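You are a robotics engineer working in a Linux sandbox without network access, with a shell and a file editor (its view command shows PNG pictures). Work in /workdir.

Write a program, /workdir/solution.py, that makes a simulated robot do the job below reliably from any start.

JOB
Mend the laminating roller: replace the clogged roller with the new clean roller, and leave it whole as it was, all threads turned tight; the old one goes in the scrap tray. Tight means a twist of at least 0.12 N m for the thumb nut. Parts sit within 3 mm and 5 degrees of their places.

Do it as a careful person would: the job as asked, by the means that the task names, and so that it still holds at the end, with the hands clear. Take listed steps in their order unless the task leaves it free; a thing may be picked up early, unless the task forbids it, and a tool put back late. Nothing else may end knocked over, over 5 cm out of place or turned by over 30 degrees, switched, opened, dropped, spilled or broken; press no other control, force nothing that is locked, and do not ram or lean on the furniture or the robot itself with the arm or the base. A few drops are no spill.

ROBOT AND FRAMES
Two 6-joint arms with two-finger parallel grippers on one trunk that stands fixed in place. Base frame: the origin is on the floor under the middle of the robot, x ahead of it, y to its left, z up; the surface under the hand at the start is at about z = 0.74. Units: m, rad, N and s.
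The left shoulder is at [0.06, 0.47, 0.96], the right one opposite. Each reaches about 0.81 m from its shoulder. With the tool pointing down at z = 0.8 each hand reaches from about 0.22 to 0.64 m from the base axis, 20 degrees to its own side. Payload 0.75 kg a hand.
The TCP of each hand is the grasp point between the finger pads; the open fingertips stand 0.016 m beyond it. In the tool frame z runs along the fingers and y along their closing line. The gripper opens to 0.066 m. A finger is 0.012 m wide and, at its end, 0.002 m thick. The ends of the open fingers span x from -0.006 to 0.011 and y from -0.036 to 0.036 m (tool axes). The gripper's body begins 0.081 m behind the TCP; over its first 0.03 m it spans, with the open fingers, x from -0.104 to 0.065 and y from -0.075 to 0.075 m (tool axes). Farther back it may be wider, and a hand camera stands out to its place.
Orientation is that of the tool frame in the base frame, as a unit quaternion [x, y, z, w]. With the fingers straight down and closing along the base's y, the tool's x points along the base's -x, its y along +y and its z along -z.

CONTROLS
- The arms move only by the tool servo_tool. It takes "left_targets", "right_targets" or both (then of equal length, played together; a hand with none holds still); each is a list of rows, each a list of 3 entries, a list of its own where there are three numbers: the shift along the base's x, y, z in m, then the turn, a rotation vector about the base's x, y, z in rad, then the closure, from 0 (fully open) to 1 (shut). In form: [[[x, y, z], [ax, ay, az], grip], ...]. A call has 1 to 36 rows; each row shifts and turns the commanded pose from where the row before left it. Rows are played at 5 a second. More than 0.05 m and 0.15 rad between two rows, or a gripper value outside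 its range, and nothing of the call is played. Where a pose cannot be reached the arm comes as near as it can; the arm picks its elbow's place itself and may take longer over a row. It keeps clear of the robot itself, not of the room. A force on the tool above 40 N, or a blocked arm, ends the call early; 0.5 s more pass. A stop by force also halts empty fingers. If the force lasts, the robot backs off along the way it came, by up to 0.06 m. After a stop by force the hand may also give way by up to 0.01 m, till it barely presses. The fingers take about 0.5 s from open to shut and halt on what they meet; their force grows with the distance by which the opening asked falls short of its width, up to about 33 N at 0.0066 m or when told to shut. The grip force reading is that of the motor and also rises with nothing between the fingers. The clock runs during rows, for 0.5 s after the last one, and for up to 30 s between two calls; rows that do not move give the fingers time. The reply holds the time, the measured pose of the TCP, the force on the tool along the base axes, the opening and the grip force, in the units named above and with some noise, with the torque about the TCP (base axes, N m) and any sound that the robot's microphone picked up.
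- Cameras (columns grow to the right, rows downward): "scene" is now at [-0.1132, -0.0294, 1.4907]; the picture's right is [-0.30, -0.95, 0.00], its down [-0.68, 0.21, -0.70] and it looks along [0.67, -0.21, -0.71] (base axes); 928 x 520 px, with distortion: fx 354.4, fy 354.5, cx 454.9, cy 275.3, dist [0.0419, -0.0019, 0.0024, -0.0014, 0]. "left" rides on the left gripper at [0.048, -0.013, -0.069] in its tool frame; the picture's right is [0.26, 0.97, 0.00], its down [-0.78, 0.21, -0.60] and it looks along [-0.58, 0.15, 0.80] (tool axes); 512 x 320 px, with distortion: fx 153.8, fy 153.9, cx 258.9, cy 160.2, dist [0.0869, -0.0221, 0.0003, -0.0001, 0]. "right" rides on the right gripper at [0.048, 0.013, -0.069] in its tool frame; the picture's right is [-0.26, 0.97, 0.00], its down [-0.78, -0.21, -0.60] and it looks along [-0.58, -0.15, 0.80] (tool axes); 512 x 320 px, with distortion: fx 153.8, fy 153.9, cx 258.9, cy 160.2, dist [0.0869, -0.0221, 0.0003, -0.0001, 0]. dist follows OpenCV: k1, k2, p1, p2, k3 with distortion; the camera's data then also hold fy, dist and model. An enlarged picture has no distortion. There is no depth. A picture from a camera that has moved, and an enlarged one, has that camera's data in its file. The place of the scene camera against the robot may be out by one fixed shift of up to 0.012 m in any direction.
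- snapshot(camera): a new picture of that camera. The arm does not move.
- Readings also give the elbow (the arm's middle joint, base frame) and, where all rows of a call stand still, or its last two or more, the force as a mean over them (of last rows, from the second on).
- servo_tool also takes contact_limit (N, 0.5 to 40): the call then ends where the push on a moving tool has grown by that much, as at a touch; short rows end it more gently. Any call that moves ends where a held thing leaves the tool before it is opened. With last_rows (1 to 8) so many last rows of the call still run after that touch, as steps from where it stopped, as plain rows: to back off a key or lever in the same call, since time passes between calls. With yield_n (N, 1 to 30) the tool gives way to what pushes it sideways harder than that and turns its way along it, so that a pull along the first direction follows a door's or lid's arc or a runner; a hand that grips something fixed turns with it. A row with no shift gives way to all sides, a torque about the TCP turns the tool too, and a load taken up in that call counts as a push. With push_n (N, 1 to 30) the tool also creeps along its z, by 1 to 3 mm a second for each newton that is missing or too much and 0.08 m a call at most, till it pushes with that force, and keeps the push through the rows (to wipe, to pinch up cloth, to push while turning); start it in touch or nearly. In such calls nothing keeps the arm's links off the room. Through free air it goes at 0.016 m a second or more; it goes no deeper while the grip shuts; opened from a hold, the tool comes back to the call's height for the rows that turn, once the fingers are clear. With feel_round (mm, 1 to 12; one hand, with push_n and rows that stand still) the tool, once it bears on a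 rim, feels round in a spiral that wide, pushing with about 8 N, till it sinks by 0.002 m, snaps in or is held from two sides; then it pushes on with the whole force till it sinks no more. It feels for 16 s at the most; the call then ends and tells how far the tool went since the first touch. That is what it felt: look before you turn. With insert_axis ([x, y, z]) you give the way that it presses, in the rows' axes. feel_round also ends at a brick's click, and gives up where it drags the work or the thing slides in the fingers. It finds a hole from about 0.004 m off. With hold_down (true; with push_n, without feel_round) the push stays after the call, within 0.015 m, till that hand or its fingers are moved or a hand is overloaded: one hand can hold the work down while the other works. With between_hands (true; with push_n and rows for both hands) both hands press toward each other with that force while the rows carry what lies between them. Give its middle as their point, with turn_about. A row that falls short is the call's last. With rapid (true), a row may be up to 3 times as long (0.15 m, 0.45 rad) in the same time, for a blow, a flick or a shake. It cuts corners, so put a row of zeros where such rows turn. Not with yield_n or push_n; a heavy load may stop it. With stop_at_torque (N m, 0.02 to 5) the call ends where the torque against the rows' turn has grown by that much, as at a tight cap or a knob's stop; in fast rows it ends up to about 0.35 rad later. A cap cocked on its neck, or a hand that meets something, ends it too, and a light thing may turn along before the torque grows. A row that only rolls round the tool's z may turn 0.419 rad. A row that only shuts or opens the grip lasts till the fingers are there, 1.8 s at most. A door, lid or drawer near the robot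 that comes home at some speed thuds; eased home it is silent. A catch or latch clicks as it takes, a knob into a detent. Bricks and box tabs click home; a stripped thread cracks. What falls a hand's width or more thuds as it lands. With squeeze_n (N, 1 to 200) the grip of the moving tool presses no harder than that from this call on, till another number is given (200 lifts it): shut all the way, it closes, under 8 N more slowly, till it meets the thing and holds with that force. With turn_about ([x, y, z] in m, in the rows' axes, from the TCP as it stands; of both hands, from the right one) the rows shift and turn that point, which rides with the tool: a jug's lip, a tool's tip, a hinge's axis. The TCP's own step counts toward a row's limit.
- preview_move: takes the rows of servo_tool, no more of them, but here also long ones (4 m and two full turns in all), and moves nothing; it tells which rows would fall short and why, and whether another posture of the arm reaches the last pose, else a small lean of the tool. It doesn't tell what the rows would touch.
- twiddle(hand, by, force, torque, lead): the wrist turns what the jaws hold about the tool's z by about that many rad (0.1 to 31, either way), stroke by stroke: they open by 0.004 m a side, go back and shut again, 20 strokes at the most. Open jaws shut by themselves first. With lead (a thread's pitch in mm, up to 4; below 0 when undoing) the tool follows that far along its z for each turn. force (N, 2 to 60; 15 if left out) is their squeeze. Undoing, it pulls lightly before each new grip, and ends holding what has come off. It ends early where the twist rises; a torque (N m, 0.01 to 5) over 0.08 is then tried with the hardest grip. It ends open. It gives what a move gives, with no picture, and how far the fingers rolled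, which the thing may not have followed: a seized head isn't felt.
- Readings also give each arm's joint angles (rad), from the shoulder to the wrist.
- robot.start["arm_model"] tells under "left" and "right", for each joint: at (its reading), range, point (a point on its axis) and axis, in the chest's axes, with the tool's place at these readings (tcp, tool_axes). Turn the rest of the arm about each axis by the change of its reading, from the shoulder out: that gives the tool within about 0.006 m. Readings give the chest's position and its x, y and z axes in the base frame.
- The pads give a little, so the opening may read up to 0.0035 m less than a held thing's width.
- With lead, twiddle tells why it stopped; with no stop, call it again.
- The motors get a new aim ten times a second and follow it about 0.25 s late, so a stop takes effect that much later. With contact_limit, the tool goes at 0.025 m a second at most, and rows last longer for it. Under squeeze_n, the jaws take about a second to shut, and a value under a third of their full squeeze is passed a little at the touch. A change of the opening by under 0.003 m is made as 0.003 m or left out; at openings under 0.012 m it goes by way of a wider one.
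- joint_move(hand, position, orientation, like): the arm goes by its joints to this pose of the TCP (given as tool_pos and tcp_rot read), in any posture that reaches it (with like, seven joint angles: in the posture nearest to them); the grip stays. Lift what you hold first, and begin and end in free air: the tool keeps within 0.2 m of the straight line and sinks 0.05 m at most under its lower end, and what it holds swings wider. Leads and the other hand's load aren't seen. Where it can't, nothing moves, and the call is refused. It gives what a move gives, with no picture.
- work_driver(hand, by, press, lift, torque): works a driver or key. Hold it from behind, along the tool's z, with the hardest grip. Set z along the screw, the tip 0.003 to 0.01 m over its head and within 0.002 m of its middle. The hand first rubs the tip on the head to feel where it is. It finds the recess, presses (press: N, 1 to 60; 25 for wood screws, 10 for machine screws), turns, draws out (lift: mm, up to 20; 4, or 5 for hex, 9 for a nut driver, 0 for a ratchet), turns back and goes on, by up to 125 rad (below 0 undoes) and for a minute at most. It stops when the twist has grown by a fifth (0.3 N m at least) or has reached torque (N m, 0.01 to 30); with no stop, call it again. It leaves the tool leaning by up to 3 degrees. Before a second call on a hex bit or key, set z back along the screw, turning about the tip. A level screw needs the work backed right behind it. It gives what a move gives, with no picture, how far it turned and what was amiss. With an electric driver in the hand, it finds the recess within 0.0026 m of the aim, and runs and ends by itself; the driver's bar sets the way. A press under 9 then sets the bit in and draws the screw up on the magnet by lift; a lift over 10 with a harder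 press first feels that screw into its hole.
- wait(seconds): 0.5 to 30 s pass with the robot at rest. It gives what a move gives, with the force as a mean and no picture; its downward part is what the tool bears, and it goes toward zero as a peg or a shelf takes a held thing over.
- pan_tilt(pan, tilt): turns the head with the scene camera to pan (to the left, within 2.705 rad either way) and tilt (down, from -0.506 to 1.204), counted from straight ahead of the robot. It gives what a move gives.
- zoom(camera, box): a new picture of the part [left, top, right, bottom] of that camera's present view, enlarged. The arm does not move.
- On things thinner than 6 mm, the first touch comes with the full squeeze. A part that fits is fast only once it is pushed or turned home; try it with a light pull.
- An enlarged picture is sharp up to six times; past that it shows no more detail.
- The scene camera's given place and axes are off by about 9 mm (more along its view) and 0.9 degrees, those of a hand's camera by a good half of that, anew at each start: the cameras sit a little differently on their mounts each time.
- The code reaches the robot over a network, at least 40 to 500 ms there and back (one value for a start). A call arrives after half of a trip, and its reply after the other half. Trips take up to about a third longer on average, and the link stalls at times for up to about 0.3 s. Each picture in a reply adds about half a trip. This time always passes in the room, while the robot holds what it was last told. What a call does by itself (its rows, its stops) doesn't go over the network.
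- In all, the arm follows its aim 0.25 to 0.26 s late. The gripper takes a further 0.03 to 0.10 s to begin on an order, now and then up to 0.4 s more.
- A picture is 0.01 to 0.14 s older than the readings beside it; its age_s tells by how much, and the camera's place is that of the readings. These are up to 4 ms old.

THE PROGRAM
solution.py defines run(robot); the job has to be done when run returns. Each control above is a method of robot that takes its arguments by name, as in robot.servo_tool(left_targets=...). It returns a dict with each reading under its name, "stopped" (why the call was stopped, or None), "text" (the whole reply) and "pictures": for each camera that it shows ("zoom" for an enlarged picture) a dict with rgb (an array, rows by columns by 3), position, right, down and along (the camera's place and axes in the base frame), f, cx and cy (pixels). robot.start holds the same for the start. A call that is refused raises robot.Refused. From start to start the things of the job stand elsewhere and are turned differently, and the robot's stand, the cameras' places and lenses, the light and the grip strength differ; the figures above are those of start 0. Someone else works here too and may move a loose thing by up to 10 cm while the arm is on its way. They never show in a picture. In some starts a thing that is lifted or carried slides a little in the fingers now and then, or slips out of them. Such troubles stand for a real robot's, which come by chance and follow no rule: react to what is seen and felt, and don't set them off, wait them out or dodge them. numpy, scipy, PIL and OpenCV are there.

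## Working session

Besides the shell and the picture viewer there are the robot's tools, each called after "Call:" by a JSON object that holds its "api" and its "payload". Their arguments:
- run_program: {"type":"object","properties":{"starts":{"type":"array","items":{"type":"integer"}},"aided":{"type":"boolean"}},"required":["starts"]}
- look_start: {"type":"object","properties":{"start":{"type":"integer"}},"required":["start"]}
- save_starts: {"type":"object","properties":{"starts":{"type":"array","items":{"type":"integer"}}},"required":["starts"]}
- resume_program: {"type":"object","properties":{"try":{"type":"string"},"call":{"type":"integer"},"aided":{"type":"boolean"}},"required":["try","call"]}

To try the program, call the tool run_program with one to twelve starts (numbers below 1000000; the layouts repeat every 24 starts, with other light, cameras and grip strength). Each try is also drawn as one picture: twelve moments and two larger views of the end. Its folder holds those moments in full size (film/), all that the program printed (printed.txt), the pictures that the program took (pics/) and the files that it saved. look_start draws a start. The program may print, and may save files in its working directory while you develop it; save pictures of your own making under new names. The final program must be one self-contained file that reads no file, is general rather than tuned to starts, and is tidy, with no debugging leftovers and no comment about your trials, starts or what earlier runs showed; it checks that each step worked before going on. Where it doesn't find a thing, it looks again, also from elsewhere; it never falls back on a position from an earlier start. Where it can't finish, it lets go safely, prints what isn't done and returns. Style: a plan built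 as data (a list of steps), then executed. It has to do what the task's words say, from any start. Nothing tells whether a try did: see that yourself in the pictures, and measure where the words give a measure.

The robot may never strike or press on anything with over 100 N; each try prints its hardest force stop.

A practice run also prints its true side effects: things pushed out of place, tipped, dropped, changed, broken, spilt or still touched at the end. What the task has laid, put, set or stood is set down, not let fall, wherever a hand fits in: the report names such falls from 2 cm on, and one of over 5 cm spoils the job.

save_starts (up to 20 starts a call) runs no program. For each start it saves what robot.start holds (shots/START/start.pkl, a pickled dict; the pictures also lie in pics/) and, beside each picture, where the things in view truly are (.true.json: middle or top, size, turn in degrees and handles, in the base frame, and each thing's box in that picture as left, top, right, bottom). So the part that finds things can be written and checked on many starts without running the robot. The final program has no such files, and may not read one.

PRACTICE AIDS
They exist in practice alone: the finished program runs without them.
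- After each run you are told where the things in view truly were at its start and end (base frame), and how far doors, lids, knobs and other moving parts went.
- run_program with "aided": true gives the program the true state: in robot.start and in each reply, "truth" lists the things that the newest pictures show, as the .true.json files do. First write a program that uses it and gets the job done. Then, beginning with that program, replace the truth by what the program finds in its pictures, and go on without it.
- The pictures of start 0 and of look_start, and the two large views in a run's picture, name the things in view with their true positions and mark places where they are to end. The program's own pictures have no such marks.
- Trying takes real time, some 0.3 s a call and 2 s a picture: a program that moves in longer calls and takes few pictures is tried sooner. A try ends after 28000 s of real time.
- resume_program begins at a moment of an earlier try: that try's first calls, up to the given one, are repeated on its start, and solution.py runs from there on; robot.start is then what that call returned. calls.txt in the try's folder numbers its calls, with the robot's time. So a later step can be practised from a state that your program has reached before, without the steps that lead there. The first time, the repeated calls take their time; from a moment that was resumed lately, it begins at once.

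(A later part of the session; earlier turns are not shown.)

```bash
cd /workdir; sed -n 1,340p src/p7_job.py
```

```text
# -------------------------------------------------------------------- the job

STROKE = 2.6            # the wrist turns the nut from this angle on one side to the same on the other
PITCH = 0.001
TIGHT = 0.2             # twist beyond that of the freely running nut, in N m
TRIES = 5


def side_of(arm):
    return 1 if arm.hand == "left" else -1


class Job:
    def __init__(self, robot):
        self.link = Link(robot)
        self.arms = [Arm(self.link, hand) for hand in SHOULDER]
        self.room = Room()
        self.camera = None                  # the scene camera's whole view
        self.camera_shift = np.zeros(3)     # from its given to its true place
        self.nut_arm = self.thread = self.nut_lean = None
        self.roller_arm = self.roller_hold = self.roller_side = self.roller_lean = self.axle_tip = None

    # -- looking

    def face(self, pan):
        self.link("pan_tilt", pan=pan, tilt=0.88)
        picture = self.link("snapshot", camera="scene")["pictures"]["scene"]
        self.camera = self.scene_view(picture, bench_colour(picture["rgb"]))

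    def scene_view(self, picture, bench):
        axes = np.array([picture["right"], picture["down"], picture["along"]])
        view = View(picture, picture["position"] + self.camera_shift, axes, bench)
        for arm in self.arms:
            pos, rot = arm.pose()
            joints = [pos - 0.11 * rot[:, 2], pos - 0.21 * rot[:, 2], np.array(arm.reading("elbow")), SHOULDER[arm.hand]]
            solids = [cylinder(Part(a, unit(a - b)), norm(a - b), 0.045) for a, b in zip(joints, joints[1:])]
            solids += [pos + points @ rot.T for points in (FINGER_POINTS, BODY_POINTS)]
            if arm.load:
                solids.append(cylinder(moved(arm.hold, pos, rot), KINDS[arm.load].length))
            for solid in solids:
                view.hide(solid, 0.016 * view.scale(pos))
        return view

    def picture(self, aside=0.0):
        """An enlarged view of the bench round the work, or as far as this to its left."""
        focus = np.array([0.45, 0, 0]) if self.room.axle is None else self.room.axle
        corners = focus + aside * Y + np.array([[x, y, z] for x, z in ((-0.21, TABLE), (0.24, 0.83)) for y in (-0.33, 0.33)])
        size = np.array(self.camera.hidden.shape[::-1])
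        return self.scene_view(self.link.zoom("scene", self.camera.project(corners), size, 6), self.camera.bench)

    def look(self, aside=0.0):
        carrier = self.carrier()
        return self.room.update(self.picture(aside), carrier and carrier.load)

    def look_from_above(self, arm, place):
        """Look at the bench round a place through a hand's camera."""
        rot = tool(arm.bearing(place), 0.0)
        self.travel(self.use(arm), at_height(place - 0.2 * heading(arm.bearing(place)), 1.02), rot)
        self.calibrate(arm)
        pos, rot = arm.pose()
        view = arm.eye.without_fingers(arm.eye.view(rot.T @ (at_height(place, TABLE) - pos), 0.13))
        view.place, view.axes = pos - arm.offset + rot @ view.place, view.axes @ rot.T
        return self.room.update(view)

    def find(self, name):
        """Make sure that a loose part's place is known, looking from elsewhere where it is not in view."""
        if name in self.look() or name in self.room.parts:
            return
        for arm in self.arms:
            self.park(arm)
        if any(name in self.look(aside) for aside in (0, -0.3)):
            return
        for arm, step in product(self.arms, ([0.08, 0, 0], [-0.08, 0.12, 0], [0.08, 0.15, 0])):
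            if name in self.look_from_above(arm, self.room.axle + np.array(step) * [1, side_of(arm), 0]):
                return
        raise Trouble(f"the {name} is nowhere to be seen")

    def calibrate(self, arm):
        """Set the hand's camera by its fingers, with another background behind them until they show plainly."""
        start, rot = arm.pose()
        for step in range(5):
            if arm.eye.trust > 0.82:
                break
            if step:
                arm.move(start + step * (0.025 * Z - 0.02 * heading(arm.bearing(start))), rot)
            arm.eye.calibrate()
        if norm(arm.pose()[0] - start) > 0.01:
            arm.move(start, rot)
        if not arm.eye.trust:
            raise Trouble(f"the {arm.hand} camera does not show the fingers plainly")

    def sight(self, arm, looks, guess, doubt, plumb=False, **options):
        """Measure a part with the hand's camera; with plumb it is known to stand upright."""
        pos, rot = arm.pose()
        seen = arm.eye.measure(looks, moved(guess, -rot.T @ pos, rot.T), doubt, **options)
        if seen and plumb:
            arm.plumb(seen.axis)
        return seen and moved(seen, *arm.pose())

    def sight_roller(self, arm, name, guess, doubt):
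        if is_standing(guess):
            seen = self.sight(arm, LOOKS[name], guess, doubt, plumb=True)
            return seen and Part(seen.top, Z)
        return self.sight(arm, LOOKS[name], guess, doubt, swings=np.outer(span(8 * doubt, 0.1), arm.pose()[1][2]))

    def sight_nut(self, arm, guess, doubt):
        """Measure the nut on the bench; while its place is in much doubt, so is the way in which it rests."""
        if doubt > 0.01:
            pos, rot = arm.pose()
            seen = arm.eye.nut_at_rest(rot.T @ (below_top(guess, NUT_HEAD / 2) - pos), rot[2], doubt)
            return seen and moved(seen, pos, rot)
        seen = self.sight(arm, LOOKS[NUT] if is_standing(guess) else WHOLE_NUT, guess, doubt)
        return seen and moved(guess, below_top(seen, NUT_HEAD / 2) - below_top(guess, NUT_HEAD / 2))

    def regard(self, arm, fine=False):
        """Measure how the carried part lies in the fingers."""
        looks = LOOKS[arm.load]
        if arm.load == NUT and unit(arm.eye.place - arm.hold.top) @ arm.hold.axis < 0.4:
            return      # its face is turned away from the camera
        hold = (arm.eye.measure(looks, arm.hold, 0.005, fine=fine and arm.load != NUT)
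                or arm.eye.measure(looks, arm.hold, 0.015, swings=grid([0], span(0.75, 0.15), [0])))
        if hold is None and fine:
            raise Trouble(f"the {arm.load} does not show in the fingers")
        arm.hold = hold or arm.hold

    # -- moving about

    def carrier(self):
        return next((arm for arm in self.arms if arm.load), None)

    def use(self, arm):
        for other in self.arms:
            if other is not arm:
                self.park(other)
        return arm

    def park(self, arm):
        if not arm.parked:
            self.travel(arm, arm.rest, tool(0))
            arm.park()

    def travel(self, arm, pos, rot):
        """Go up, over and down to a pose, as high as the things on the way demand."""
        here, axes = arm.pose()
        if norm(level(pos - here)) > 0.04 or norm(turn_vector(rot @ axes.T)) > 0.4:
            space = Space(self.room)
            for height in (TRANSIT, 0.97, 1.02, 1.08):
                ends = [(at_height(p, max(p[2], height)), r) for p, r in ((here, axes), (pos, rot))]
                way = arm.line(*(arm.as_read(*end) for end in ends))
                if min(space.clearance(p - arm.offset, arm.upright(p) @ r) for p, r in way) > 0.025:
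                    break
            if ends[0][0][2] > here[2] + 0.005:
                arm.move(*ends[0])
            arm.move(*ends[1])
        arm.move(pos, rot)

    def lower(self, arm, pos, rot):
        """Lower the carried part until something bears it; give how far above pos that was."""
        for height in np.arange(0.006, -0.022, -0.003):
            arm.move(pos + height * Z, rot, learn=False)
            above = arm.pose()[0][2] - pos[2]
            if above - height > 0.005:
                arm.move(pos + (above - 0.002) * Z, rot, learn=False)
                return above
        raise Trouble(f"nothing bears the {arm.load}")

    def let_go(self, arm):
        arm.jaws(OPEN)
        pos, rot = arm.pose()
        arm.move(pos + way_out(rot), rot)

    # -- picking up and setting down

    def grip(self, arm, name, hold, stance):
        """Close the fingers on a part, steering by the hand's camera.

        Give the part as it was last seen, or None where it rests otherwise than the stance has it.
        """
        self.use(arm).jaws(OPEN)
        part, side = moved(stance.part, arm.offset), stance.rot[:, 1]
        pos, rot = pose_for(hold, part, side)
        self.travel(arm, pos + way_out(rot), rot)
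        self.calibrate(arm)
        for doubt, back in ((0.025, 0.45), (0.008, 0.1), (0.004, 0)):
            part = self.sight_nut(arm, part, doubt) if name == NUT else self.sight_roller(arm, name, part, doubt)
            if part is None:
                if name not in self.room.mounted:
                    self.room.forget(name)
                raise Trouble(f"the {name} is not where it was")
            if name == NUT and part.axis @ stance.part.axis < 0.96:
                self.room.parts[NUT] = resting_nut(below_top(stance.part, NUT_HEIGHT / 2), part.axis)
                return None
            pos, rot = pose_for(hold, part, side)
            if back:
                arm.move(pos + back * way_out(rot), rot)
        arm.settle(pos, rot, 0.0015)
        arm.jaws(SHUT)
        if not arm.gripping():
            raise Trouble(f"the fingers missed the {name}")
        arm.offset[2] = part.top[2] - stance.part.top[2]
        arm.load, arm.hold = name, hold
        self.room.forget(name)
        return part

    def place(self, arm, goals):
        """Set the carried part down on the best of goals(), which are looked at again from close by."""
        name, waiting = arm.load, None
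        for _ in range(4):
            stance = Space(self.room).stance(arm.hand, arm.hold, goals())
            if stance is None:
                raise Trouble(f"the {arm.hand} hand cannot set the {name} down there")
            pos, rot = stance.pos + arm.offset, stance.rot
            there = waiting is not None and norm(pos + way_out(rot) - waiting) < 0.035
            waiting = pos + way_out(rot)
            self.travel(arm, waiting, rot)
            if there:
                break
            self.look()
            self.regard(arm)
        arm.move(pos + 0.012 * Z, rot)
        if self.lower(arm, pos, rot) > 0.011:
            self.room.shunned.append(stance.part.top)
            raise Trouble(f"the {name} met something on its way down")
        self.let_go(arm)
        self.room.parts[name] = stance.part

    def spots(self, arm, fit=lambda spot: True):
        """A few free and fit places for the arm's load: standing if it can be, or else lying or as it is held."""
        name, length = arm.load, KINDS[arm.load].length
        space, free = Space(self.room, without=[name]), free_spots(self.room, name, side_of(arm))
        rests = [free, [moved(spot, 0.008 * Z) for spot in free[:20]],
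                 [lying(spot.top, yaw, length) for spot in free[:20] for yaw in np.arange(12) * np.pi / 6]]
        if name == NUT:
            rests.append([resting_nut(spot.top, -Z) for spot in free])
        for wanted, places in product((fit, lambda spot: True), rests):
            found = list(islice((spot for spot in places if space.stance(arm.hand, arm.hold, [spot]) and wanted(spot)), 5))
            if found:
                return found
        return []

    def fetch(self, name, merit):
        """Get a loose part into a grip that merit(arm, hold) rates, by way of the bench if need be."""
        for _ in range(8):
            if not self.carrier():
                self.find(name)
                self.pick(name, merit)
            arm = self.carrier()
            if arm and merit(arm, arm.hold) is not None:
                return arm
            if arm:
                self.set_down_for_better_grip(arm, merit)
        raise Trouble(f"there is no good grip on the {name}")

    def set_down_for_better_grip(self, arm, merit):
        name, space = arm.load, Space(self.room)
        good = [(other, hold) for other, hold in product(self.arms, holds_for(name, Part(Z, Z)))
                if merit(other, hold) is not None]

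        def helps(spot):
            grips = good if is_standing(spot) else [(other, hold) for other, hold in product(
                self.arms, holds_for(name, spot)) if slant(hold) < slant(arm.hold) - 0.25]
            return any(space.stance(other.hand, hold, [spot]) for other, hold in grips)

        self.place(arm, lambda: self.spots(arm, helps))

    def pick(self, name, merit):
        """Take a loose part up in a grip that has merit, or else in the one that leads to such a grip soonest."""
        part, space = self.room.parts[name], Space(self.room, without=[name])
        choices = []
        for arm, hold in product(self.arms, holds_for(name, part)):
            stance = space.stance(arm.hand, hold, ends_of(name, part))
            if stance is None:
                continue
            worth = merit(arm, hold)
            if worth is None:
                halfway = space.stance(arm.hand, hold, free_spots(self.room, name, side_of(arm))[::8])
                worth = halfway.score - 10 if halfway else -20 - 3 * slant(hold)
            choices.append((stance.score + worth, arm, hold, stance))
        if not choices:
            raise Trouble(f"no hand can get at the {name}")
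        _, arm, hold, stance = max(choices, key=lambda choice: choice[0])
        if self.grip(arm, name, hold, stance):
            pos, rot = arm.pose()
            arm.move(pos + 0.05 * Z, rot)
            self.regard(arm)

    # -- work at the axle

    def feel_down(self, arm, pos, depth):
        """Sink in short steps until something stops it, or to this depth under pos; give the place of the touch."""
        lag, step = 0.0, 0.002
        now = touch = arm.pose()[0]
        while now[2] > pos[2] - depth and lag < 0.0055:
            arm.nudge(0.5 * level(pos - now) - step * Z)
            before, now = now, arm.pose()[0]
            lag = max(lag + step - (before[2] - now[2]), 0)
            if before[2] > pos[2] - 0.002:
                touch = now
        return touch

    def feed(self, arm, tip, side, depth, is_on):
        """Put the carried part's bore over the axle's tip, trying round about it until is_on()."""
        above = Part(tip + KINDS[arm.load].length * Z, Z)
        spots = grid(span(0.007, 0.0005), span(0.007, 0.0005), [0])
        chance = 1 / (1 + (spots ** 2).sum(1) / 0.0025 ** 2) ** 3
        catches = norm(spots[:, None] - spots[None], axis=2) < 0.0013
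        pos, rot = pose_for(arm.hold, above, side)
        self.travel(arm, pos + 0.02 * Z, rot)
        self.regard(arm, fine=True)
        first = arm.hold
        for _ in range(20):
            centre, rot = pose_for(arm.hold, above, side)
            pos = centre + spots[np.argmax(catches @ chance)]
            arm.move(pos + 0.005 * Z, rot, step=0.006)
            arm.settle(pos + 0.005 * Z, rot, 0.0008)
            touch = self.feel_down(arm, pos, depth)
            if is_on():
                return
            chance *= 1 - 0.8 * np.exp(-(norm(level(centre + spots - touch), axis=1) / 0.0015) ** 4)
            arm.move(at_height(pos, max(centre[2], touch[2]) + 0.008), rot, step=0.006)
            self.regard(arm, fine=True)
            if not alike(arm.hold, first, 0.25):
                raise Trouble(f"the {arm.load} has turned in the fingers")
        raise Trouble(f"the {arm.load} does not go on the axle")

    def roller_is_on(self):
        """Whether the carried roller's foot has sunk past the axle's tip."""
        arm, tip = self.roller_arm, self.axle_tip

        def foot():
            return below_top(moved(arm.hold, *arm.pose()), ROLLER_LENGTH)

        if foot()[2] > tip[2] - 0.005:
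            return False
        self.regard(arm, fine=True)
        return foot()[2] < tip[2] - 0.0045 and norm(level(foot() - tip)) < 0.009

    def nut_is_fast(self):
        """Pull lightly at the gripped nut.  True if its thread holds it; else it has been lifted clear."""
        arm = self.nut_arm
```

```bash
cd /workdir; sed -n 340,670p src/p7_job.py
```

```text
        arm = self.nut_arm
        start = arm.pose()[0][2]
        for pulls, rise in ((1, 0.005), (2, 0.011)):
            arm.push(0.014 * Z)
            if arm.pose()[0][2] < start + rise and arm.reading("ft_force")[2] < -7:
                arm.push((0.0008 - 0.014 * pulls) * Z)
                return True
        return False

    def nut_catches(self):
        """Give the carried nut one stroke and try whether it has caught its thread."""
        arm = self.nut_arm
        arm.roll(2 * STROKE, advance=PITCH)
        arm.push(0.004 * Z)
        if self.nut_is_fast():
            return True
        arm.roll(-2 * STROKE)
        return False

    def nut_pose(self, nut, end):
        """The tool pose that grips the nut at one end of the wrist's stroke."""
        side = (tool(self.nut_arm.bearing(self.room.axle)) @ turn_z(end * STROKE))[:, 1]
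        return pose_for(TURNING_HOLD, Part(nut.top, Z), side)

    def reach_nut(self):
        """Bring the open fingers round the nut on the axle."""
        arm = self.use(self.nut_arm)
        arm.lean = self.nut_lean
        arm.jaws(OPEN)
        pos, rot = self.nut_pose(self.thread, -1)
        if norm(arm.pose()[0] - pos) > 0.015:
            self.travel(arm, pos + 0.03 * Z, rot)
        nut = self.sight(arm, LOOKS[NUT], moved(self.thread, 0.003 * Z), 0.008)
        if nut is None:
            self.room.forget(NUT)
            raise Trouble("the nut does not show on the axle")
        arm.move(*self.nut_pose(nut, -1))
        return nut

    def regrip_nut(self, nut, end):
        """Swing the open fingers to one end of the stroke and shut them on the nut; give the nut as seen."""
        arm = self.nut_arm
        arm.jaws(AJAR)
        arm.roll(inverse(arm.hand, *arm.as_read(*self.nut_pose(nut, end)))[5] - arm.joints()[5])
        nut = self.sight(arm, LOOKS[NUT], Part(nut.top, Z), 0.005, lean=0.02) or nut
        arm.settle(*self.nut_pose(nut, end))
        arm.jaws(SHUT)
        if not arm.gripping():
            raise Trouble("the fingers missed the nut")
        return nut

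    def unscrew(self, nut):
        """Undo the nut stroke by stroke, until a light pull lifts it off."""
        arm = self.nut_arm
        for _ in range(14):
            nut = self.regrip_nut(nut, 1)
            arm.roll(-2 * STROKE)
            pos, rot = arm.pose()
            if not self.nut_is_fast():
                arm.load, arm.hold = NUT, TURNING_HOLD
                self.room.forget(NUT)
                arm.move(pos + 0.04 * Z, rot)
                self.regard(arm)
                return
        raise Trouble("the nut does not come off")

    def drive_nut(self, gap, running):
        """One stroke of screwing on, slower as the twist rises.  True once the nut is tight."""
        arm, turned, pressed = self.nut_arm, 0.0, 0.0
        quick = 1.3 if gap > 0.0025 else 0.26
        step = quick if gap > 0.0025 else 0.07
        while turned + step < 2 * STROKE + 0.01:
            arm.roll(step, advance=step * PITCH / (2 * np.pi))
            turned += step
            twist = arm.reading("moment")[2]
            extra = twist - np.median(running)
            pressed = pressed + step if extra > 0.14 and step < quick else 0.0
            if extra > TIGHT or pressed > 0.5:
                return True
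            if extra < 0.06:
                running.append(twist)
            step = min(2 * step, quick) if extra < 0.06 else 0.05
        return False

    # -- the steps of the plan

    def survey(self):
        for arm in self.arms:
            arm.park()
            arm.closure = OPEN
            arm.play([arm.aim] * 2, squeeze_n=200)
            arm.parked = True
        for pan in (0.0, -0.4, 0.4):
            try:
                self.face(pan)
                self.look()
            except Trouble:
                continue
            if self.room.tray:
                return
        raise Trouble("the laminating roller and the scrap tray are not both in view")

    def sight_seated_nut(self, arm, guess, doubt):
        """Measure the nut, and learn how the hand leans from the upright roller under it."""
        nut = self.sight(arm, LOOKS[NUT], guess, doubt)
        if nut is None:
            raise Trouble("the hand's camera does not show the nut")
        whole = self.sight(arm, NUT_ON_ROLLER, nut, 0.002, swings=grid(span(0.06, 0.03), span(0.06, 0.03), [0]))
        if whole and norm(whole.top - nut.top) < 0.003:
            pos, rot = arm.pose()
            arm.plumb(rot.T @ whole.axis)
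            nut = moved(moved(whole, -rot.T @ pos, rot.T), *arm.pose())
        return Part(nut.top, Z)

    def measure_thread(self):
        arm = self.nut_arm = min(self.arms, key=lambda arm: norm(SHOULDER[arm.hand] - self.room.axle))
        nut = self.room.seat(NUT)
        pos, rot = self.nut_pose(nut, 0)
        self.travel(arm, pos + 0.05 * Z, rot)
        self.calibrate(arm)
        for doubt, above in ((0.04, 0.03), (0.008, 0.006), (0.004, 0)):
            nut = self.sight_seated_nut(arm, nut, doubt)
            if above:
                pos, rot = self.nut_pose(nut, -1)
                arm.move(pos + above * Z, rot)
        self.thread, self.nut_lean = nut, arm.lean
        arm.offset = (nut.top[2] - NUT_TOP) * Z
        error = level(nut.top - self.room.axle)
        self.camera_shift += error
        self.camera.place = self.camera.place + error
        self.room.shift(error)

    def take_nut_off(self):
        if NUT in self.room.mounted:
            self.unscrew(self.reach_nut())
        if self.nut_arm.load:
            self.look()
            self.place(self.nut_arm, lambda: self.spots(self.nut_arm))

    def tray_merit(self, arm, hold):
        stance = Space(self.room, without=[OLD]).stance(arm.hand, hold, self.tray_goals(hold))
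        return stance and stance.score

    def tray_goals(self, hold):
        return tray_spots(self.room, upright=0 < -hold.axis[0] < 0.8)

    def pull_old_roller_off(self):
        """Pull the roller off with a grip that also suits the clean one, noting where it leaves the axle."""
        if OLD not in self.room.mounted:
            return
        self.look()
        choices = []
        for arm, hold in product(self.arms, STANDING_HOLDS):
            stance = Space(self.room, at_axle=True).stance(arm.hand, hold, [self.room.seat(OLD)], lift=0.1)
            if stance:
                clean = self.room.parts.get(NEW)
                pick = clean and is_standing(clean) and Space(self.room, [NEW]).stance(arm.hand, hold, [clean])
                later = [-3 if merit is None else merit for merit in (pick.score if pick else None, self.tray_merit(arm, hold))]
                choices.append((stance.score + 0.5 * sum(later) - abs(hold.axis[0] + 0.53), arm, hold, stance))
        if not choices:
            raise Trouble("no hand can get at the clogged roller")
        _, arm, hold, stance = max(choices, key=lambda choice: choice[0])
        seated = self.grip(arm, OLD, hold, stance)
        arm.offset = seated.top - stance.part.top
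        self.regard(arm, fine=True)
        if norm(np.cross(arm.hold.top - hold.top + 0.03 * (hold.axis - arm.hold.axis), hold.axis)) > 0.0035:
            arm.eye.trust = min(arm.eye.trust, 0.75)
            self.leave_on_axle(arm, "the clogged roller is not in the middle of the fingers")
        arm.plumb(arm.hold.axis)
        pos, rot = arm.pose()
        tip_height = moved(arm.hold, pos, rot).top[2] + AXLE_TIP - SEAT - ROLLER_LENGTH
        self.roller_arm, self.roller_hold, self.roller_side, self.roller_lean = arm, hold, rot[:, 1], arm.lean
        self.axle_tip = at_height(seated.top, tip_height)
        for rise in (0.025, 0.05, 0.072, 0.09, 0.11):
            arm.move(pos + rise * Z, rot, step=0.006, learn=False)
            if arm.pose()[0][2] < pos[2] + rise - 0.014:
                arm.move(pos + 0.004 * Z, rot, step=0.006, learn=False)
                self.leave_on_axle(arm, "the clogged roller sticks on the axle")
            if rise == 0.072:
                self.regard(arm, fine=True)
                self.axle_tip = at_height(below_top(moved(arm.hold, *arm.pose()), ROLLER_LENGTH), tip_height)

    def leave_on_axle(self, arm, reason):
        self.room.mount(arm.load)
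        arm.jaws(OPEN)
        raise Trouble(reason)

    def old_roller_in_tray(self):
        part = self.room.parts.get(OLD)
        return part is not None and self.room.in_tray(below_top(part, ROLLER_LENGTH / 2))

    def scrap_old_roller(self):
        if not self.carrier():
            self.find(OLD)
        if not self.old_roller_in_tray():
            arm = self.fetch(OLD, self.tray_merit)
            self.place(arm, lambda: self.tray_goals(arm.hold))
            self.look()
        if not self.old_roller_in_tray():
            raise Trouble("the clogged roller is not in the tray")

    def put_clean_roller_on(self):
        arm = self.roller_arm
        seat = Part(self.axle_tip + (SEAT + ROLLER_LENGTH - AXLE_TIP) * Z, Z)
        if NEW not in self.room.mounted:
            self.fetch(NEW, lambda other, hold: 0 if other is arm and alike(hold, self.roller_hold, 0.13) else None)
            arm.lean = self.roller_lean
            self.feed(arm, self.axle_tip, self.roller_side, 0.006, self.roller_is_on)
            foot = below_top(moved(arm.hold, *arm.pose()), ROLLER_LENGTH)
            pos, rot = pose_for(arm.hold, Part(at_height(foot, seat.top[2]), Z), self.roller_side)
            for height in np.linspace(arm.pose()[0][2] - pos[2], 0.009, 5)[1:]:
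                arm.move(pos + height * Z, rot, step=0.005, learn=False)
                if arm.pose()[0][2] > pos[2] + height + 0.012:
                    raise Trouble("the clean roller sticks on the axle")
            self.lower(arm, pos, rot)
            self.room.mount(NEW)
            self.let_go(arm)
        self.use(arm).lean = self.roller_lean
        pos, rot = pose_for(self.roller_hold, seat, self.roller_side)
        self.travel(arm, pos + way_out(rot), rot)
        seen = self.sight(arm, LOOKS[NEW], seat, 0.01)
        if seen is None or norm(seen.top - seat.top) > 0.01:
            self.room.forget(NEW)
            raise Trouble("the clean roller does not show on its seat")

    def screw_nut_on(self):
        arm = self.nut_arm
        if NUT in self.room.mounted:
            nut = self.reach_nut()
        else:
            self.fetch(NUT, lambda other, hold: 0 if other is arm and alike(hold, TURNING_HOLD, 0.2) else None)
            arm.lean = self.nut_lean
            tip = self.thread.top + (AXLE_TIP - NUT_TOP) * Z
            self.feed(arm, tip, self.nut_pose(self.thread, -1)[1][:, 1], 0.011, self.nut_catches)
            nut = moved(arm.hold, *arm.pose())
            self.room.mount(NUT)
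        running, was_tight = [0.07], False
        for stroke in range(18):
            nut = self.regrip_nut(nut, -1)
            gap = nut.top[2] - self.thread.top[2]
            tight = self.drive_nut(0 if was_tight else gap, running)
            if tight and was_tight and gap < 0.0035:
                self.let_go(arm)
                return
            if (tight and was_tight) or (stroke > 7 and gap > 0.0035):
                break
            was_tight = tight
        self.unscrew(nut)
        raise Trouble("the nut did not run down its thread")

    def clear_and_check(self):
        for arm in self.arms:
            self.park(arm)
        self.look()
        if not self.old_roller_in_tray():
            self.scrap_old_roller()
            for arm in self.arms:
                self.park(arm)

    # -- when a step fails

    def recover(self):
        """Let go of what is not being carried, withdraw, and see whether a part that was lost is on the axle."""
        for arm in self.arms:
            if arm.load and arm.gripping():
                pos, rot = arm.pose()
                arm.move(at_height(pos, max(pos[2], TRANSIT)), rot, step=0.008)
                self.regard(arm)
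            elif not arm.parked and self.room.axle is not None:
                self.let_go(arm)
                self.park(arm)
        lost = set(KINDS) - set(self.room.parts)
        if lost and self.room.axle is not None and not self.carrier():
            self.room.view = self.picture()
            for name in filter(self.room.on_axle, lost):
                self.room.mount(name)

    def give_up(self):
        arm = self.carrier()
        if arm:
            self.place(arm, lambda: self.spots(arm))
        self.recover()


PLAN = [
    ("look over the bench", Job.survey),
    ("measure the nut on the axle", Job.measure_thread),
    ("unscrew the thumb nut and lay it aside", Job.take_nut_off),
    ("pull the clogged roller off the axle", Job.pull_old_roller_off),
    ("set the clogged roller down in the scrap tray", Job.scrap_old_roller),
    ("slide the clean roller on the axle", Job.put_clean_roller_on),
    ("screw the thumb nut on and tighten it", Job.screw_nut_on),
    ("clear the hands and check the work", Job.clear_and_check),
]


def attempt(action, job):
    """Carry out an action; True if it worked."""
    try:
        action(job)
        return True
    except Exception as trouble:
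        print(f"Trouble: {trouble}.")
        return False


def carry_out(action, job):
    for _ in range(TRIES):
        if attempt(action, job):
            return True
        attempt(Job.recover, job) or attempt(Job.recover, job)
    return False


def run(robot):
    job = Job(robot)
    for index, (_, action) in enumerate(PLAN):
        if not carry_out(action, job):
            carry_out(Job.give_up, job)
            print("Not done: " + "; ".join(title for title, _ in PLAN[index:]) + ".")
            return
    print("Done: the clean roller is on, its nut is tight and the clogged roller is in the scrap tray.")
```

```bash
cd /workdir; cat dev/story.py dev/summ.py dev/inhand.py dev/ed.py; python dev/summ.py 036 | cut -c1-220 | head -80
```

```text
import sys,re
L=open(f'runs/{sys.argv[1]}/log.txt').read().split('\n')
start=int(sys.argv[2]) if len(sys.argv)>2 else 0; stop=int(sys.argv[3]) if len(sys.argv)>3 else 1e9
c=0
for i,l in enumerate(L):
    m=re.match(r'(\d+) \d+ [lr] ',l)
    if m: c=int(m[1])
    if not start<=c<=stop: continue
    l=re.sub(r'\s+',' ',l)
    if l.startswith(' rest'): print(c,l.replace('array','')[:90])
    elif l.startswith(' < grip'): print(c,l[:l.index(' q [')], re.search(r'\[(.*?)\]',L[i-1])[0] if 'ok' in l else '')
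    elif l.startswith(' < lower'): print(c,l,re.search(r'\[(.*?)\]',L[i-1])[0])
    elif l.startswith('## '): print(l[:100])
import sys,glob,re
for f in sorted(glob.glob(f'runs/{sys.argv[1]}_*/log.txt')):
    t=open(f).read()
    print(f.split('/')[1], [l[3:110] for l in t.split('\n') if l.startswith('## ') ])
import sys,glob,re
import numpy as np
vec=lambda s: np.array([float(x) for x in s.split()])
for f in sorted(glob.glob(f'runs/{sys.argv[1]}/log.txt')):
    L=open(f).read().split('\n'); out=[]; t=0
    for i,l in enumerate(L):
        m=re.match(r'(\d+) (\d+) [lr] (\S+)',l)
        if m: t=int(m[2])
        if l.startswith('  < grip') and 'REPLAN' not in l: out.append('\n   G:'+l.split()[3][:3]+l.split('tilt')[1].split()[0]+'@%d'%t)
        if 'slipped' in l and l.startswith('##'): out.append('SLIP@%d'%t)
        if l.startswith('#### step 2'): out.append('\n   off')
        m=re.match(r"  fit \d+ \('(\w+)',\) off \[.*?\] top \[(.*?)\] axis \[(.*?)\]",l)
        if m and not L[i-1].startswith('> sight') and m[1] in sys.argv[2:]:
            p=vec(m[2]); a=vec(m[3])
            out.append('%d(%.1f,%.1f|%.0f)'%(t,p[0],p[2],a[0]))
    print(f.split('/')[1],' '.join(out))
def edit(name, *pairs):
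    p='/workdir/src/'+name; s=open(p).read()
    for old,new in pairs:
        if isinstance(old,tuple):
            a=s.index(old[0]); b=s.index(old[1],a+1) if old[1] else len(s); s=s[:a]+new+s[b:]
        else:
            assert s.count(old)==1,(s.count(old),old); s=s.replace(old,new)
    open(p,'w').write(s)
036_start100 ['  fed clean roller hops 2 foot-tip [ 0.7  0.2 -6. ]', '  fed thumb nut hops 14 foot-tip [-2.1  1.1 -5.6]', 'DONE calls 679 sim 1102 real 1695']
036_start101 ['  fed clean roller hops 1 foot-tip [ 1.3 -1.  -7.3]', 'TROUBLE in screw_nut_on call 244 : the thumb nut slipped out of the fingers', 'TROUBLE in screw_nut_on call 255 : the thumb nut is not where it was', 
036_start102 ['TROUBLE in put_clean_roller_on call 193 : the clean roller slipped out of the fingers', 'TROUBLE in put_clean_roller_on call 208 : the clean roller is not where it was', '  fed clean roller hops 1 foot-tip
036_start103 ['  fed clean roller hops 1 foot-tip [ 1.1  0.3 -6.6]', '  fed thumb nut hops 1 foot-tip [-0.4  0.5 -7.1]', 'DONE calls 413 sim 572 real 827']
036_start104 ['  fed clean roller hops 1 foot-tip [ 1.2  0.2 -7.2]', 'TROUBLE in put_clean_roller_on call 222 : the clean roller sticks on the axle', '  fed clean roller hops 1 foot-tip [ 1.6 -0.5 -6.4]', 'TROUBLE in put
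036_start105 ['  fed clean roller hops 2 foot-tip [ 0.3 -1.  -7.8]', 'TROUBLE in put_clean_roller_on call 247 : the clean roller sticks on the axle', '  fed clean roller hops 1 foot-tip [ 0.8 -2.  -9. ]', 'TROUBLE in scr
036_start106 ['  fed clean roller hops 1 foot-tip [ 1.   1.  -7.4]', 'TROUBLE in screw_nut_on call 218 : the thumb nut slipped out of the fingers', 'TROUBLE in screw_nut_on call 231 : no hand can get at the thumb nut', '
036_start107 ['  fed clean roller hops 1 foot-tip [ 0.5  0.8 -7. ]', '  fed thumb nut hops 1 foot-tip [-1.9 -0.6 -7.4]', 'DONE calls 419 sim 581 real 844']
036_start96 ['  fed clean roller hops 3 foot-tip [ 1.2 -0.7 -8.6]', '  fed thumb nut hops 1 foot-tip [-0.1 -0.1 -7.4]', 'DONE calls 470 sim 709 real 996']
036_start97 ['  fed clean roller hops 1 foot-tip [ 0.  -0.8 -7.1]', '  fed thumb nut hops 1 foot-tip [-1.1 -1.8 -7.7]', 'DONE calls 445 sim 676 real 1059']
036_start98 ['TROUBLE in put_clean_roller_on call 168 : the clean roller is not where it was', '  fed clean roller hops 1 foot-tip [ 0.3 -0.1 -6.7]', '  fed thumb nut hops 1 foot-tip [-1.6  1.  -7.1]', 'DONE calls 455 si
036_start99 ['  fed clean roller hops 1 foot-tip [ 0.5 -0.4 -8.8]', 'TROUBLE in screw_nut_on call 246 : the thumb nut slipped out of the fingers', 'TROUBLE in screw_nut_on call 379 : there is no good grip on the thumb nu
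```

```bash
cd /workdir; python dev/inhand.py '036_*' brass | cut -c1-250 | head -80
```

```text
036_start100 
   off 189(1.8,1.2|0) 208(1.4,1.9|0) 
   G:clo0.45@267 
   G:cle0.45@339 
   G:thu0.00@441 443(3.9,5.3|-0) 456(2.9,6.6|-0) 485(2.9,6.7|0) 515(2.9,6.6|0) 542(3.0,6.7|0) 573(3.0,6.8|1) 600(3.2,6.4|1) 631(3.2,6.4|-0) 656(3.1,6.5|-1) 685(3.2,6.6|-0) 717(3.3,6.4|-1) 745(3.2,6.7|2) 774(3.2,6.9|3) 802(3.3,6.7|3) 832(3.4,6.7|3)
036_start101 
   off 155(0.6,5.5|2) 168(0.3,5.6|0) 177(0.2,5.6|1) 186(-1.2,9.3|-4) 195(-1.1,9.0|-4) 
   G:clo0.60@249 
   G:cle0.60@314 
   G:thu0.00@399 401(2.4,5.8|-2) SLIP@403 
   G:thu2.36@488 
   G:thu-1.57@556 
   G:thu-0.72@632 634(4.6,7.6|39) 648(4.7,7.9|40) 
   G:thu0.00@690 SLIP@692 
   G:thu0.00@729 731(1.8,5.9|-1) 744(1.5,6.3|-1) 765(1.5,6.4|-0) 790(1.6,10.8|-1) 814(1.7,10.6|-1) 838(1.7,12.7|-1) SLIP@863 
   G:thu-2.59@925 
   G:thu2.36@987 SLIP@990
036_start102 
   off 181(-0.9,3.0|-1) 195(-0.2,2.2|-2) 205(-0.8,5.3|-2) 216(-0.8,5.3|-2) 226(-0.8,5.2|-2) 
   G:clo0.45@266 
   G:cle0.45@338 SLIP@344 
   G:cle1.40@418 
   G:cle0.45@480
036_start103 
   off 157(0.2,5.1|-0) 170(0.8,4.1|-2) 
   G:clo0.45@209 
   G:cle0.45@279 
   G:thu0.00@352 354(2.0,3.9|-1) 370(1.6,4.2|-1)
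036_start104 
   off 157(1.4,2.8|0) 170(1.6,2.4|-0) 
   G:clo0.45@210 
   G:cle0.60@266 
   G:cle0.45@312
036_start105 
   off 168(-1.3,4.8|1) 181(-1.4,5.2|-1) 
   G:clo0.45@240 
   G:cle1.05@314 
   G:cle0.45@382 
   G:thu0.00@514 SLIP@516 
   G:thu-1.20@586 588(6.5,10.7|54) 603(6.5,10.8|53) 616(7.0,10.1|54) 
   G:thu0.88@681 SLIP@686 
   G:thu2.59@759 
   G:thu2.59@842 
   G:thu2.59@892 
   G:thu2.59@963 
   G:thu2.36@1033 SLIP@1035 
   G:thu2.59@1092 
   G:thu2.36@1150
036_start106 
   off 148(0.7,5.1|1) 161(-0.6,7.7|-1) 165(-0.6,7.6|-1) 174(-0.5,7.5|-2) 184(-0.5,7.5|-2) 
   G:clo0.45@220 
   G:cle0.45@283 
   G:thu0.00@347 SLIP@349
036_start107 
   off 157(1.0,4.6|1) 169(0.4,5.1|0) 178(0.5,4.7|0) 
   G:clo0.60@222 
   G:cle0.60@291 
   G:thu0.00@362 364(2.3,5.0|0) 377(0.8,6.7|-1)
036_start96 
   off 173(0.8,5.1|0) 186(1.3,4.2|-1) 197(1.3,4.2|-1) 
   G:clo0.45@242 
   G:cle0.45@317 
   G:thu0.00@429 432(2.7,4.3|-2) 445(2.3,5.0|-0)
036_start97 
   off 164(-1.2,4.4|-1) 178(-0.9,3.8|-1) 187(-0.8,3.6|-1) 197(-1.0,4.0|-1) 206(-1.2,4.2|-0) 
   G:clo0.60@262 
   G:cle0.60@344 
   G:thu0.00@429 432(1.4,5.1|-0) 444(1.2,5.3|-1)
036_start98 
   off 180(1.1,4.2|0) 197(2.3,3.0|2) 
   G:clo0.45@254 
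   G:cle0.45@369 
   G:thu0.00@460 463(1.5,6.9|-0) 477(1.6,6.7|0)
036_start99 
   off 178(-1.5,6.0|-0) 194(-1.4,5.9|-1) 204(-1.4,6.1|-2) 214(-1.5,6.2|-1) 224(-1.5,6.2|-1) 
   G:clo0.45@267 
   G:cle0.45@344 
   G:thu0.00@420 422(1.5,5.1|2) 436(1.6,10.4|1) SLIP@458 
   G:thu0.72@560 
   G:thu2.36@644 
```

```bash
cd /workdir; grep -A14 "feel_down aim" runs/036_start100/log.txt | grep -E "feel_down aim|nut_catches|nut_is_fast" | cut -c1-170 | sed -n 3,100p
```

```text
  < feel_down aim [428.   76.6 879.7] touch [ 0.5 -0.5 -2.1] end [ 0.3 -0.2 -2.9]
260 474 l nut_catches/roll [428.4  76.6 876.7] F [-0.7, 1.4, 1.5] Mz 0.04 w 0.0229  
261 476 l nut_catches/push [427.5  77.4 876.7] F [-0.8, 2.0, 1.8] Mz 0.07 w 0.0229  
262 477 l nut_is_fast/push [426.5  78.3 883.2] F [-3.2, 3.0, -1.9] Mz 0.07 w 0.0229  
263 479 l nut_is_fast/push [425.2  79.5 890.3] F [-0.2, 0.6, -3.6] Mz 0.07 w 0.0229  
264 483 l nut_catches/roll [425.4  78.  894.4] F [1.4, -0.6, -2.7] Mz -0.05 w 0.0229  
  < feel_down aim [427.6  77.2 879.7] touch [ 0.5 -0.3 -3. ] end [ 0.6 -0.4 -3. ]
278 504 l nut_catches/roll [428.6  77.1 876.8] F [0.1, 0.4, 1.2] Mz 0.05 w 0.0229  
279 506 l nut_catches/push [427.6  78.1 876.8] F [-0.1, 0.5, 0.1] Mz -0.02 w 0.0229  
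280 507 l nut_is_fast/push [425.2  80.8 881.3] F [-0.3, 0.5, -2.4] Mz -0.02 w 0.0229  
281 509 l nut_is_fast/push [425.8  80.1 892. ] F [-0.3, -0.1, -3.2] Mz 0.03 w 0.0229  
282 513 l nut_catches/roll [427.6  77.7 895.7] F [6.1, -5.8, -1.1] Mz -0.09 w 0.0229  
  < feel_down aim [426.6  76.8 879.7] touch [-0.4  0.3 -2.7] end [ 0.5 -0.6 -3.2]
294 531 l nut_catches/roll [427.2  74.8 876.6] F [0.8, -3.0, 3.8] Mz 0.05 w 0.0229  
295 533 l nut_catches/push [426.3  76.  876.7] F [-0.8, 0.6, 0.4] Mz 0.04 w 0.0229  
296 535 l nut_is_fast/push [423.2  79.2 879.6] F [-2.2, 1.5, -2.4] Mz 0.05 w 0.0229  
297 537 l nut_is_fast/push [422.9  79.5 888.7] F [0.0, 0.4, -3.2] Mz 0.0 w 0.0229  
298 540 l nut_catches/roll [425.9  76.4 896.9] F [5.4, -5.9, -0.6] Mz -0.07 w 0.0229  
  < feel_down aim [428.6  78.4 879.7] touch [-0.5  0.5 -4.4] end [-0.6  0.5 -4.5]
312 561 l nut_catches/roll [424.8  75.9 875.2] F [-0.3, -0.9, 2.9] Mz 0.07 w 0.0229  
313 563 l nut_catches/push [425.3  76.8 876.3] F [-1.6, 0.9, -1.1] Mz 0.07 w 0.0229  
314 565 l nut_is_fast/push [424.7  77.7 883.4] F [-2.0, 1.0, -2.6] Mz 0.04 w 0.0229  
315 566 l nut_is_fast/push [424.1  78.2 892.6] F [-0.7, 0.4, -3.8] Mz 0.02 w 0.0229  
316 570 l nut_catches/roll [425.3  77.  897.2] F [0.0, -0.8, -1.6] Mz 0.01 w 0.0229  
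  < feel_down aim [427.6  75.4 879.8] touch [ 0.1  1.2 -3.2] end [ 0.8 -0.4 -3.5]
328 589 l nut_catches/roll [424.4  75.3 875.7] F [-4.1, 4.5, 6.1] Mz 0.07 w 0.0229  
329 590 l nut_catches/push [424.6  75.5 875.7] F [-4.1, 4.2, 0.1] Mz 0.05 w 0.0229  
330 592 l nut_is_fast/push [424.2  76.6 882.6] F [-3.1, 1.9, -1.7] Mz 0.06 w 0.0229  
331 594 l nut_is_fast/push [423.9  77.3 890. ] F [-0.5, 0.1, -3.1] Mz 0.02 w 0.0229  
332 598 l nut_catches/roll [423.8  76.3 891.5] F [-1.6, 1.3, -3.4] Mz -0.07 w 0.0229  
  < feel_down aim [430.1  77.6 879.4] touch [ 0.6 -0.7 -2.4] end [ 0.1 -0.9 -2.6]
347 620 l nut_catches/roll [424.8  76.2 873. ] F [-3.9, 2.9, 0.2] Mz 0.06 w 0.0229  
348 622 l nut_catches/push [424.4  76.6 871.9] F [-3.3, 1.4, -1.5] Mz 0.06 w 0.0229  
349 623 l nut_is_fast/push [425.   78.2 878.9] F [-0.6, 1.3, -1.8] Mz 0.05 w 0.0229  
350 625 l nut_is_fast/push [425.4  77.8 889.2] F [-0.4, 0.4, -2.6] Mz 0.07 w 0.0229  
351 629 l nut_catches/roll [427.4  76.6 894.1] F [5.3, -4.9, -1.1] Mz -0.05 w 0.0229  
  < feel_down aim [427.8  74.9 879.5] touch [ 1.3 -1.3  5.5] end [ 1.3 -1.3  5.5]
361 645 l nut_catches/roll [429.1  74.3 882. ] F [0.6, -0.9, 0.1] Mz 0.07 w 0.0229  
362 647 l nut_catches/push [428.2  75.4 882. ] F [-0.9, 0.4, -0.7] Mz 0.04 w 0.0229  
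363 649 l nut_is_fast/push [426.7  77.  888.4] F [-1.3, 1.4, -4.2] Mz 0.04 w 0.0229  
364 651 l nut_is_fast/push [426.9  76.7 899.9] F [-0.6, -0.1, -2.7] Mz 0.06 w 0.0229  
365 654 l nut_catches/roll [428.9  74.4 906.5] F [0.0, 0.3, -1.9] Mz -0.02 w 0.0229  
  < feel_down aim [427.3  74.9 879.6] touch [ 1.8 -0.  -2.7] end [ 1.9 -0.  -2.6]
378 674 l nut_catches/roll [429.   74.8 877. ] F [-0.9, 0.6, 2.6] Mz 0.07 w 0.0229  
379 676 l nut_catches/push [429.   74.8 876.9] F [1.4, -2.7, 2.9] Mz 0.04 w 0.0229  
380 678 l nut_is_fast/push [424.7  79.7 878.8] F [-1.1, 2.0, -2.5] Mz 0.04 w 0.0229  
381 679 l nut_is_fast/push [426.2  77.6 893.2] F [-1.2, 2.0, -3.2] Mz 0.07 w 0.0229  
382 683 l nut_catches/roll [427.8  75.5 895.2] F [5.3, -6.8, 0.0] Mz -0.01 w 0.0229  
  < feel_down aim [426.8  75.  879.6] touch [-0.3  0.  -2.3] end [ 0.2 -0.4 -2.6]
397 706 l nut_catches/roll [427.5  75.4 877.1] F [-1.4, 1.2, -1.1] Mz 0.03 w 0.0229  
398 707 l nut_catches/push [426.2  76.7 877.9] F [-5.1, 5.0, -0.9] Mz 0.03 w 0.0229  
399 709 l nut_is_fast/push [425.4  77.4 885.3] F [-2.0, 2.1, -2.4] Mz 0.0 w 0.0229  
400 711 l nut_is_fast/push [425.7  77.1 895.7] F [-1.5, 1.1, -2.7] Mz 0.02 w 0.0229  
401 714 l nut_catches/roll [427.3  75.  898.4] F [1.4, -2.9, -1.2] Mz 0.0 w 0.0229  
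  < feel_down aim [429.8  78.5 879.5] touch [-0.7  0.8 -2.9] end [-0.3 -0.  -3. ]
414 734 l nut_catches/roll [425.6  75.3 875.6] F [-1.7, -0.7, 6.2] Mz 0.08 w 0.0229  
415 736 l nut_catches/push [425.7  75.7 875.6] F [-2.1, 0.8, 0.9] Mz 0.03 w 0.0229  
416 738 l nut_is_fast/push [425.6  77.6 883.8] F [-3.4, 3.4, -1.5] Mz 0.05 w 0.0229  
417 740 l nut_is_fast/push [425.8  78.9 891.7] F [-0.5, 0.5, -2.5] Mz 0.06 w 0.0229  
418 743 l nut_catches/roll [428.1  78.3 896.3] F [-0.3, 0.8, -1.5] Mz -0.02 w 0.0229  
  < feel_down aim [430.3  78.3 879.6] touch [-0.3  0.4 -2.9] end [ 0.8 -1.2 -3.2]
431 762 l nut_catches/roll [425.7  75.4 876. ] F [-1.5, -0.1, 6.6] Mz 0.04 w 0.0229  
432 764 l nut_catches/push [425.9  75.5 876. ] F [-3.0, 1.9, 4.4] Mz 0.03 w 0.0229  
433 766 l nut_is_fast/push [425.9  78.5 880.1] F [-3.4, 2.2, -2.4] Mz 0.01 w 0.0229  
434 768 l nut_is_fast/push [425.5  78.8 887.7] F [0.0, 0.2, -3.4] Mz -0.01 w 0.0229  
435 772 l nut_catches/roll [429.2  77.1 893.7] F [3.3, -3.5, -1.9] Mz -0.06 w 0.0229  
  < feel_down aim [426.3  78.9 879.7] touch [ 1.3 -1.   4.4] end [ 1.3 -1.   4.4]
447 790 l nut_catches/roll [426.1  79.5 879.2] F [0.1, -0.6, -0.2] Mz 0.0 w 0.0229  
448 792 l nut_catches/push [424.7  80.6 879.2] F [-2.9, 3.1, -1.2] Mz 0.07 w 0.0229  
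449 794 l nut_is_fast/push [424.2  80.9 886.3] F [0.3, 0.4, -1.6] Mz 0.0 w 0.0229  
450 796 l nut_is_fast/push [423.6  81.3 895.2] F [-0.4, -0.2, -2.6] Mz -0.02 w 0.0229  
451 799 l nut_catches/roll [425.3  80.1 899.7] F [3.7, -2.8, -1.5] Mz -0.05 w 0.0229  
  < feel_down aim [426.2  79.5 879.6] touch [ 1. -1. -2.] end [ 1. -1. -2.]
465 820 l nut_catches/roll [426.1  79.5 876.1] F [-0.4, 0.2, 0.9] Mz 0.07 w 0.0229  
466 822 l nut_catches/push [424.8  81.1 876.5] F [-0.7, -0.3, -0.8] Mz 0.04 w 0.0229  
467 824 l nut_is_fast/push [424.2  81.4 883.8] F [-0.5, 1.7, -3.6] Mz 0.04 w 0.0229  
468 826 l nut_is_fast/push [424.4  80.7 894.1] F [-0.6, 0.5, -1.8] Mz 0.01 w 0.0229  
469 829 l nut_catches/roll [425.3  79.4 898.1] F [5.2, -4.8, -0.4] Mz -0.07 w 0.0229  
  < feel_down aim [426.2  80.1 879.6] touch [-0.4  0.5 -4. ] end [ 0.8  0.3 -8.4]
486 854 l nut_catches/roll [425.9  76.9 871.1] F [6.5, -7.2, 4.2] Mz 0.06 w 0.0227  
487 856 l nut_catches/push [425.8  77.  871.2] F [4.9, -5.9, -0.8] Mz 0.03 w 0.0227  
488 858 l nut_is_fast/push [423.6  77.5 874. ] F [1.9, -4.3, -13.8] Mz -0.01 w 0.0223  
489 859 l nut_is_fast/push [423.9  77.4 874. ] F [1.3, -2.5, 2.6] Mz 0.07 w 0.0223  
```

View /workdir/start0/pics/000_scene.png

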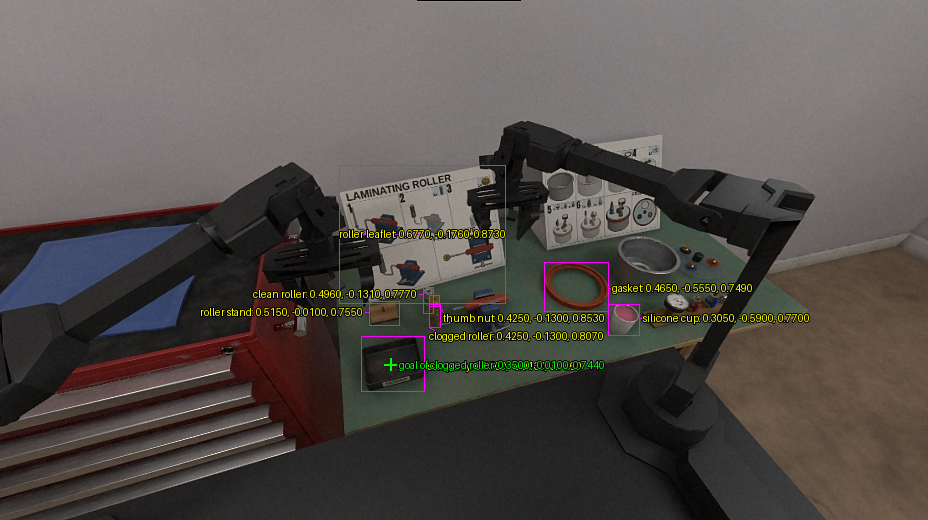

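```bash
cd /workdir; cat dev/desc.py; python dev/desc.py '036_*' | cut -c1-260 | head -70
```

```text
import sys,glob,re
import numpy as np
vec=lambda s: np.array([float(x) for x in s.replace(',',' ').split()])
for f in sorted(glob.glob(f'runs/{sys.argv[1]}/log.txt')):
    L=open(f).read().split('\n')
    for i,l in enumerate(L):
        if l.startswith('##   fed clean'):
            ax=re.search(r'axis \[(.*?)\]',L[i-1])[1]
            j=i-1
            while 'nudge' not in L[j]: j-=1
            p0=vec(re.search(r'\[(.*?)\]',L[j])[1]); out=[]
            for k in L[i+1:i+5]:
                m=re.match(r'\d+ \d+ ([lr]) put_clean\S+ \[(.*?)\] F \[(.*?)\]',k)
                if m: p=vec(m[2])-p0; F=vec(m[3]); out.append('(%.1f,%.1f,%.0f|%.0f)'%(*p,F[2])); h=m[1]
            print(f.split('/')[1],h,'ax',vec(ax)[:2],l[l.index('foot'):],' '.join(out))
036_start100 l ax [-24.9   0. ] foot-tip [ 0.7  0.2 -6. ] (0.4,-0.3,-17|-4) (0.8,-0.5,-36|-1) (0.6,-0.4,-54|-2) (0.7,-1.1,-72|-1)
036_start101 l ax [-33.5  -0.1] foot-tip [ 1.3 -1.  -7.3] (0.9,-1.1,-17|-0) (0.3,-1.7,-33|-2) (0.2,-1.7,-51|-1) (0.0,-1.8,-69|0)
036_start102 r ax [-24.7   0. ] foot-tip [ 1.3  1.3 -5.3] (0.8,-0.5,-12|-1) (1.4,0.3,-14|16)
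036_start102 r ax [-23.1   0.1] foot-tip [ 0.4  0.5 -8.4] (1.6,0.2,-6|7) (2.7,1.2,-8|23)
036_start102 r ax [-21.5  -0.4] foot-tip [ 1.   0.1 -6.9] (1.0,0.0,-7|8) (2.1,2.7,-11|16)
036_start103 r ax [-26.1  -0.1] foot-tip [ 1.1  0.3 -6.6] (0.5,-0.1,-17|-2) (0.8,0.1,-36|0) (0.4,-0.5,-54|-1) (0.3,-0.9,-72|-2)
036_start104 r ax [-21.6   0.6] foot-tip [ 1.2  0.2 -7.2] (0.6,0.3,-14|-1) (0.8,0.2,-20|9)
036_start104 r ax [-20.4   0.6] foot-tip [ 1.6 -0.5 -6.4] (0.9,0.0,-14|-2) (1.2,-0.2,-21|10)
036_start104 r ax [-19.4   0.7] foot-tip [ 1.8 -0.6 -6.5] (1.1,0.1,-15|-0) (0.6,-0.4,-29|4) (-0.1,-0.8,-52|2) (-0.8,-0.5,-71|1)
036_start105 l ax [-23.6   0.4] foot-tip [ 0.3 -1.  -7.8] (0.7,0.0,-14|-2) (1.0,-0.1,-18|10)
036_start105 l ax [-25.2   0.5] foot-tip [ 0.8 -2.  -9. ] (-0.9,0.1,-19|-1) (-0.5,0.5,-35|-1) (-0.6,0.9,-51|0) (-0.7,1.0,-68|0)
036_start106 r ax [-26.2  -0.2] foot-tip [ 1.   1.  -7.4] (0.8,-0.5,-17|-1) (0.8,-0.7,-34|-1) (0.7,-0.8,-52|-0) (0.3,-0.6,-70|-1)
036_start107 r ax [-32.2  -0.2] foot-tip [ 0.5  0.8 -7. ] (0.6,0.2,-20|-1) (1.0,0.3,-40|-1) (1.0,-0.3,-57|-2) (0.9,-0.4,-74|-2)
036_start96 r ax [-22.9   0.1] foot-tip [ 1.2 -0.7 -8.6] (0.9,0.7,-12|1) (0.4,-0.4,-34|2) (0.3,-0.1,-53|-0) (-0.2,-0.1,-70|-3)
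036_start97 l ax [-31.9   0. ] foot-tip [ 0.  -0.8 -7.1] (0.3,-0.9,-18|-1) (0.8,-1.4,-36|0) (0.1,-1.1,-52|-1) (0.2,-1.0,-70|-1)
036_start98 r ax [-26.9   0.1] foot-tip [ 0.3 -0.1 -6.7] (-0.9,0.2,-21|-2) (-0.9,0.4,-38|-2) (-0.8,0.7,-55|-1) (-0.8,1.1,-72|-2)
036_start99 l ax [-26.9   0.5] foot-tip [ 0.5 -0.4 -8.8] (0.6,0.0,-18|-2) (0.7,0.0,-35|-1) (0.9,0.0,-51|-2) (0.6,0.1,-70|-2)
```

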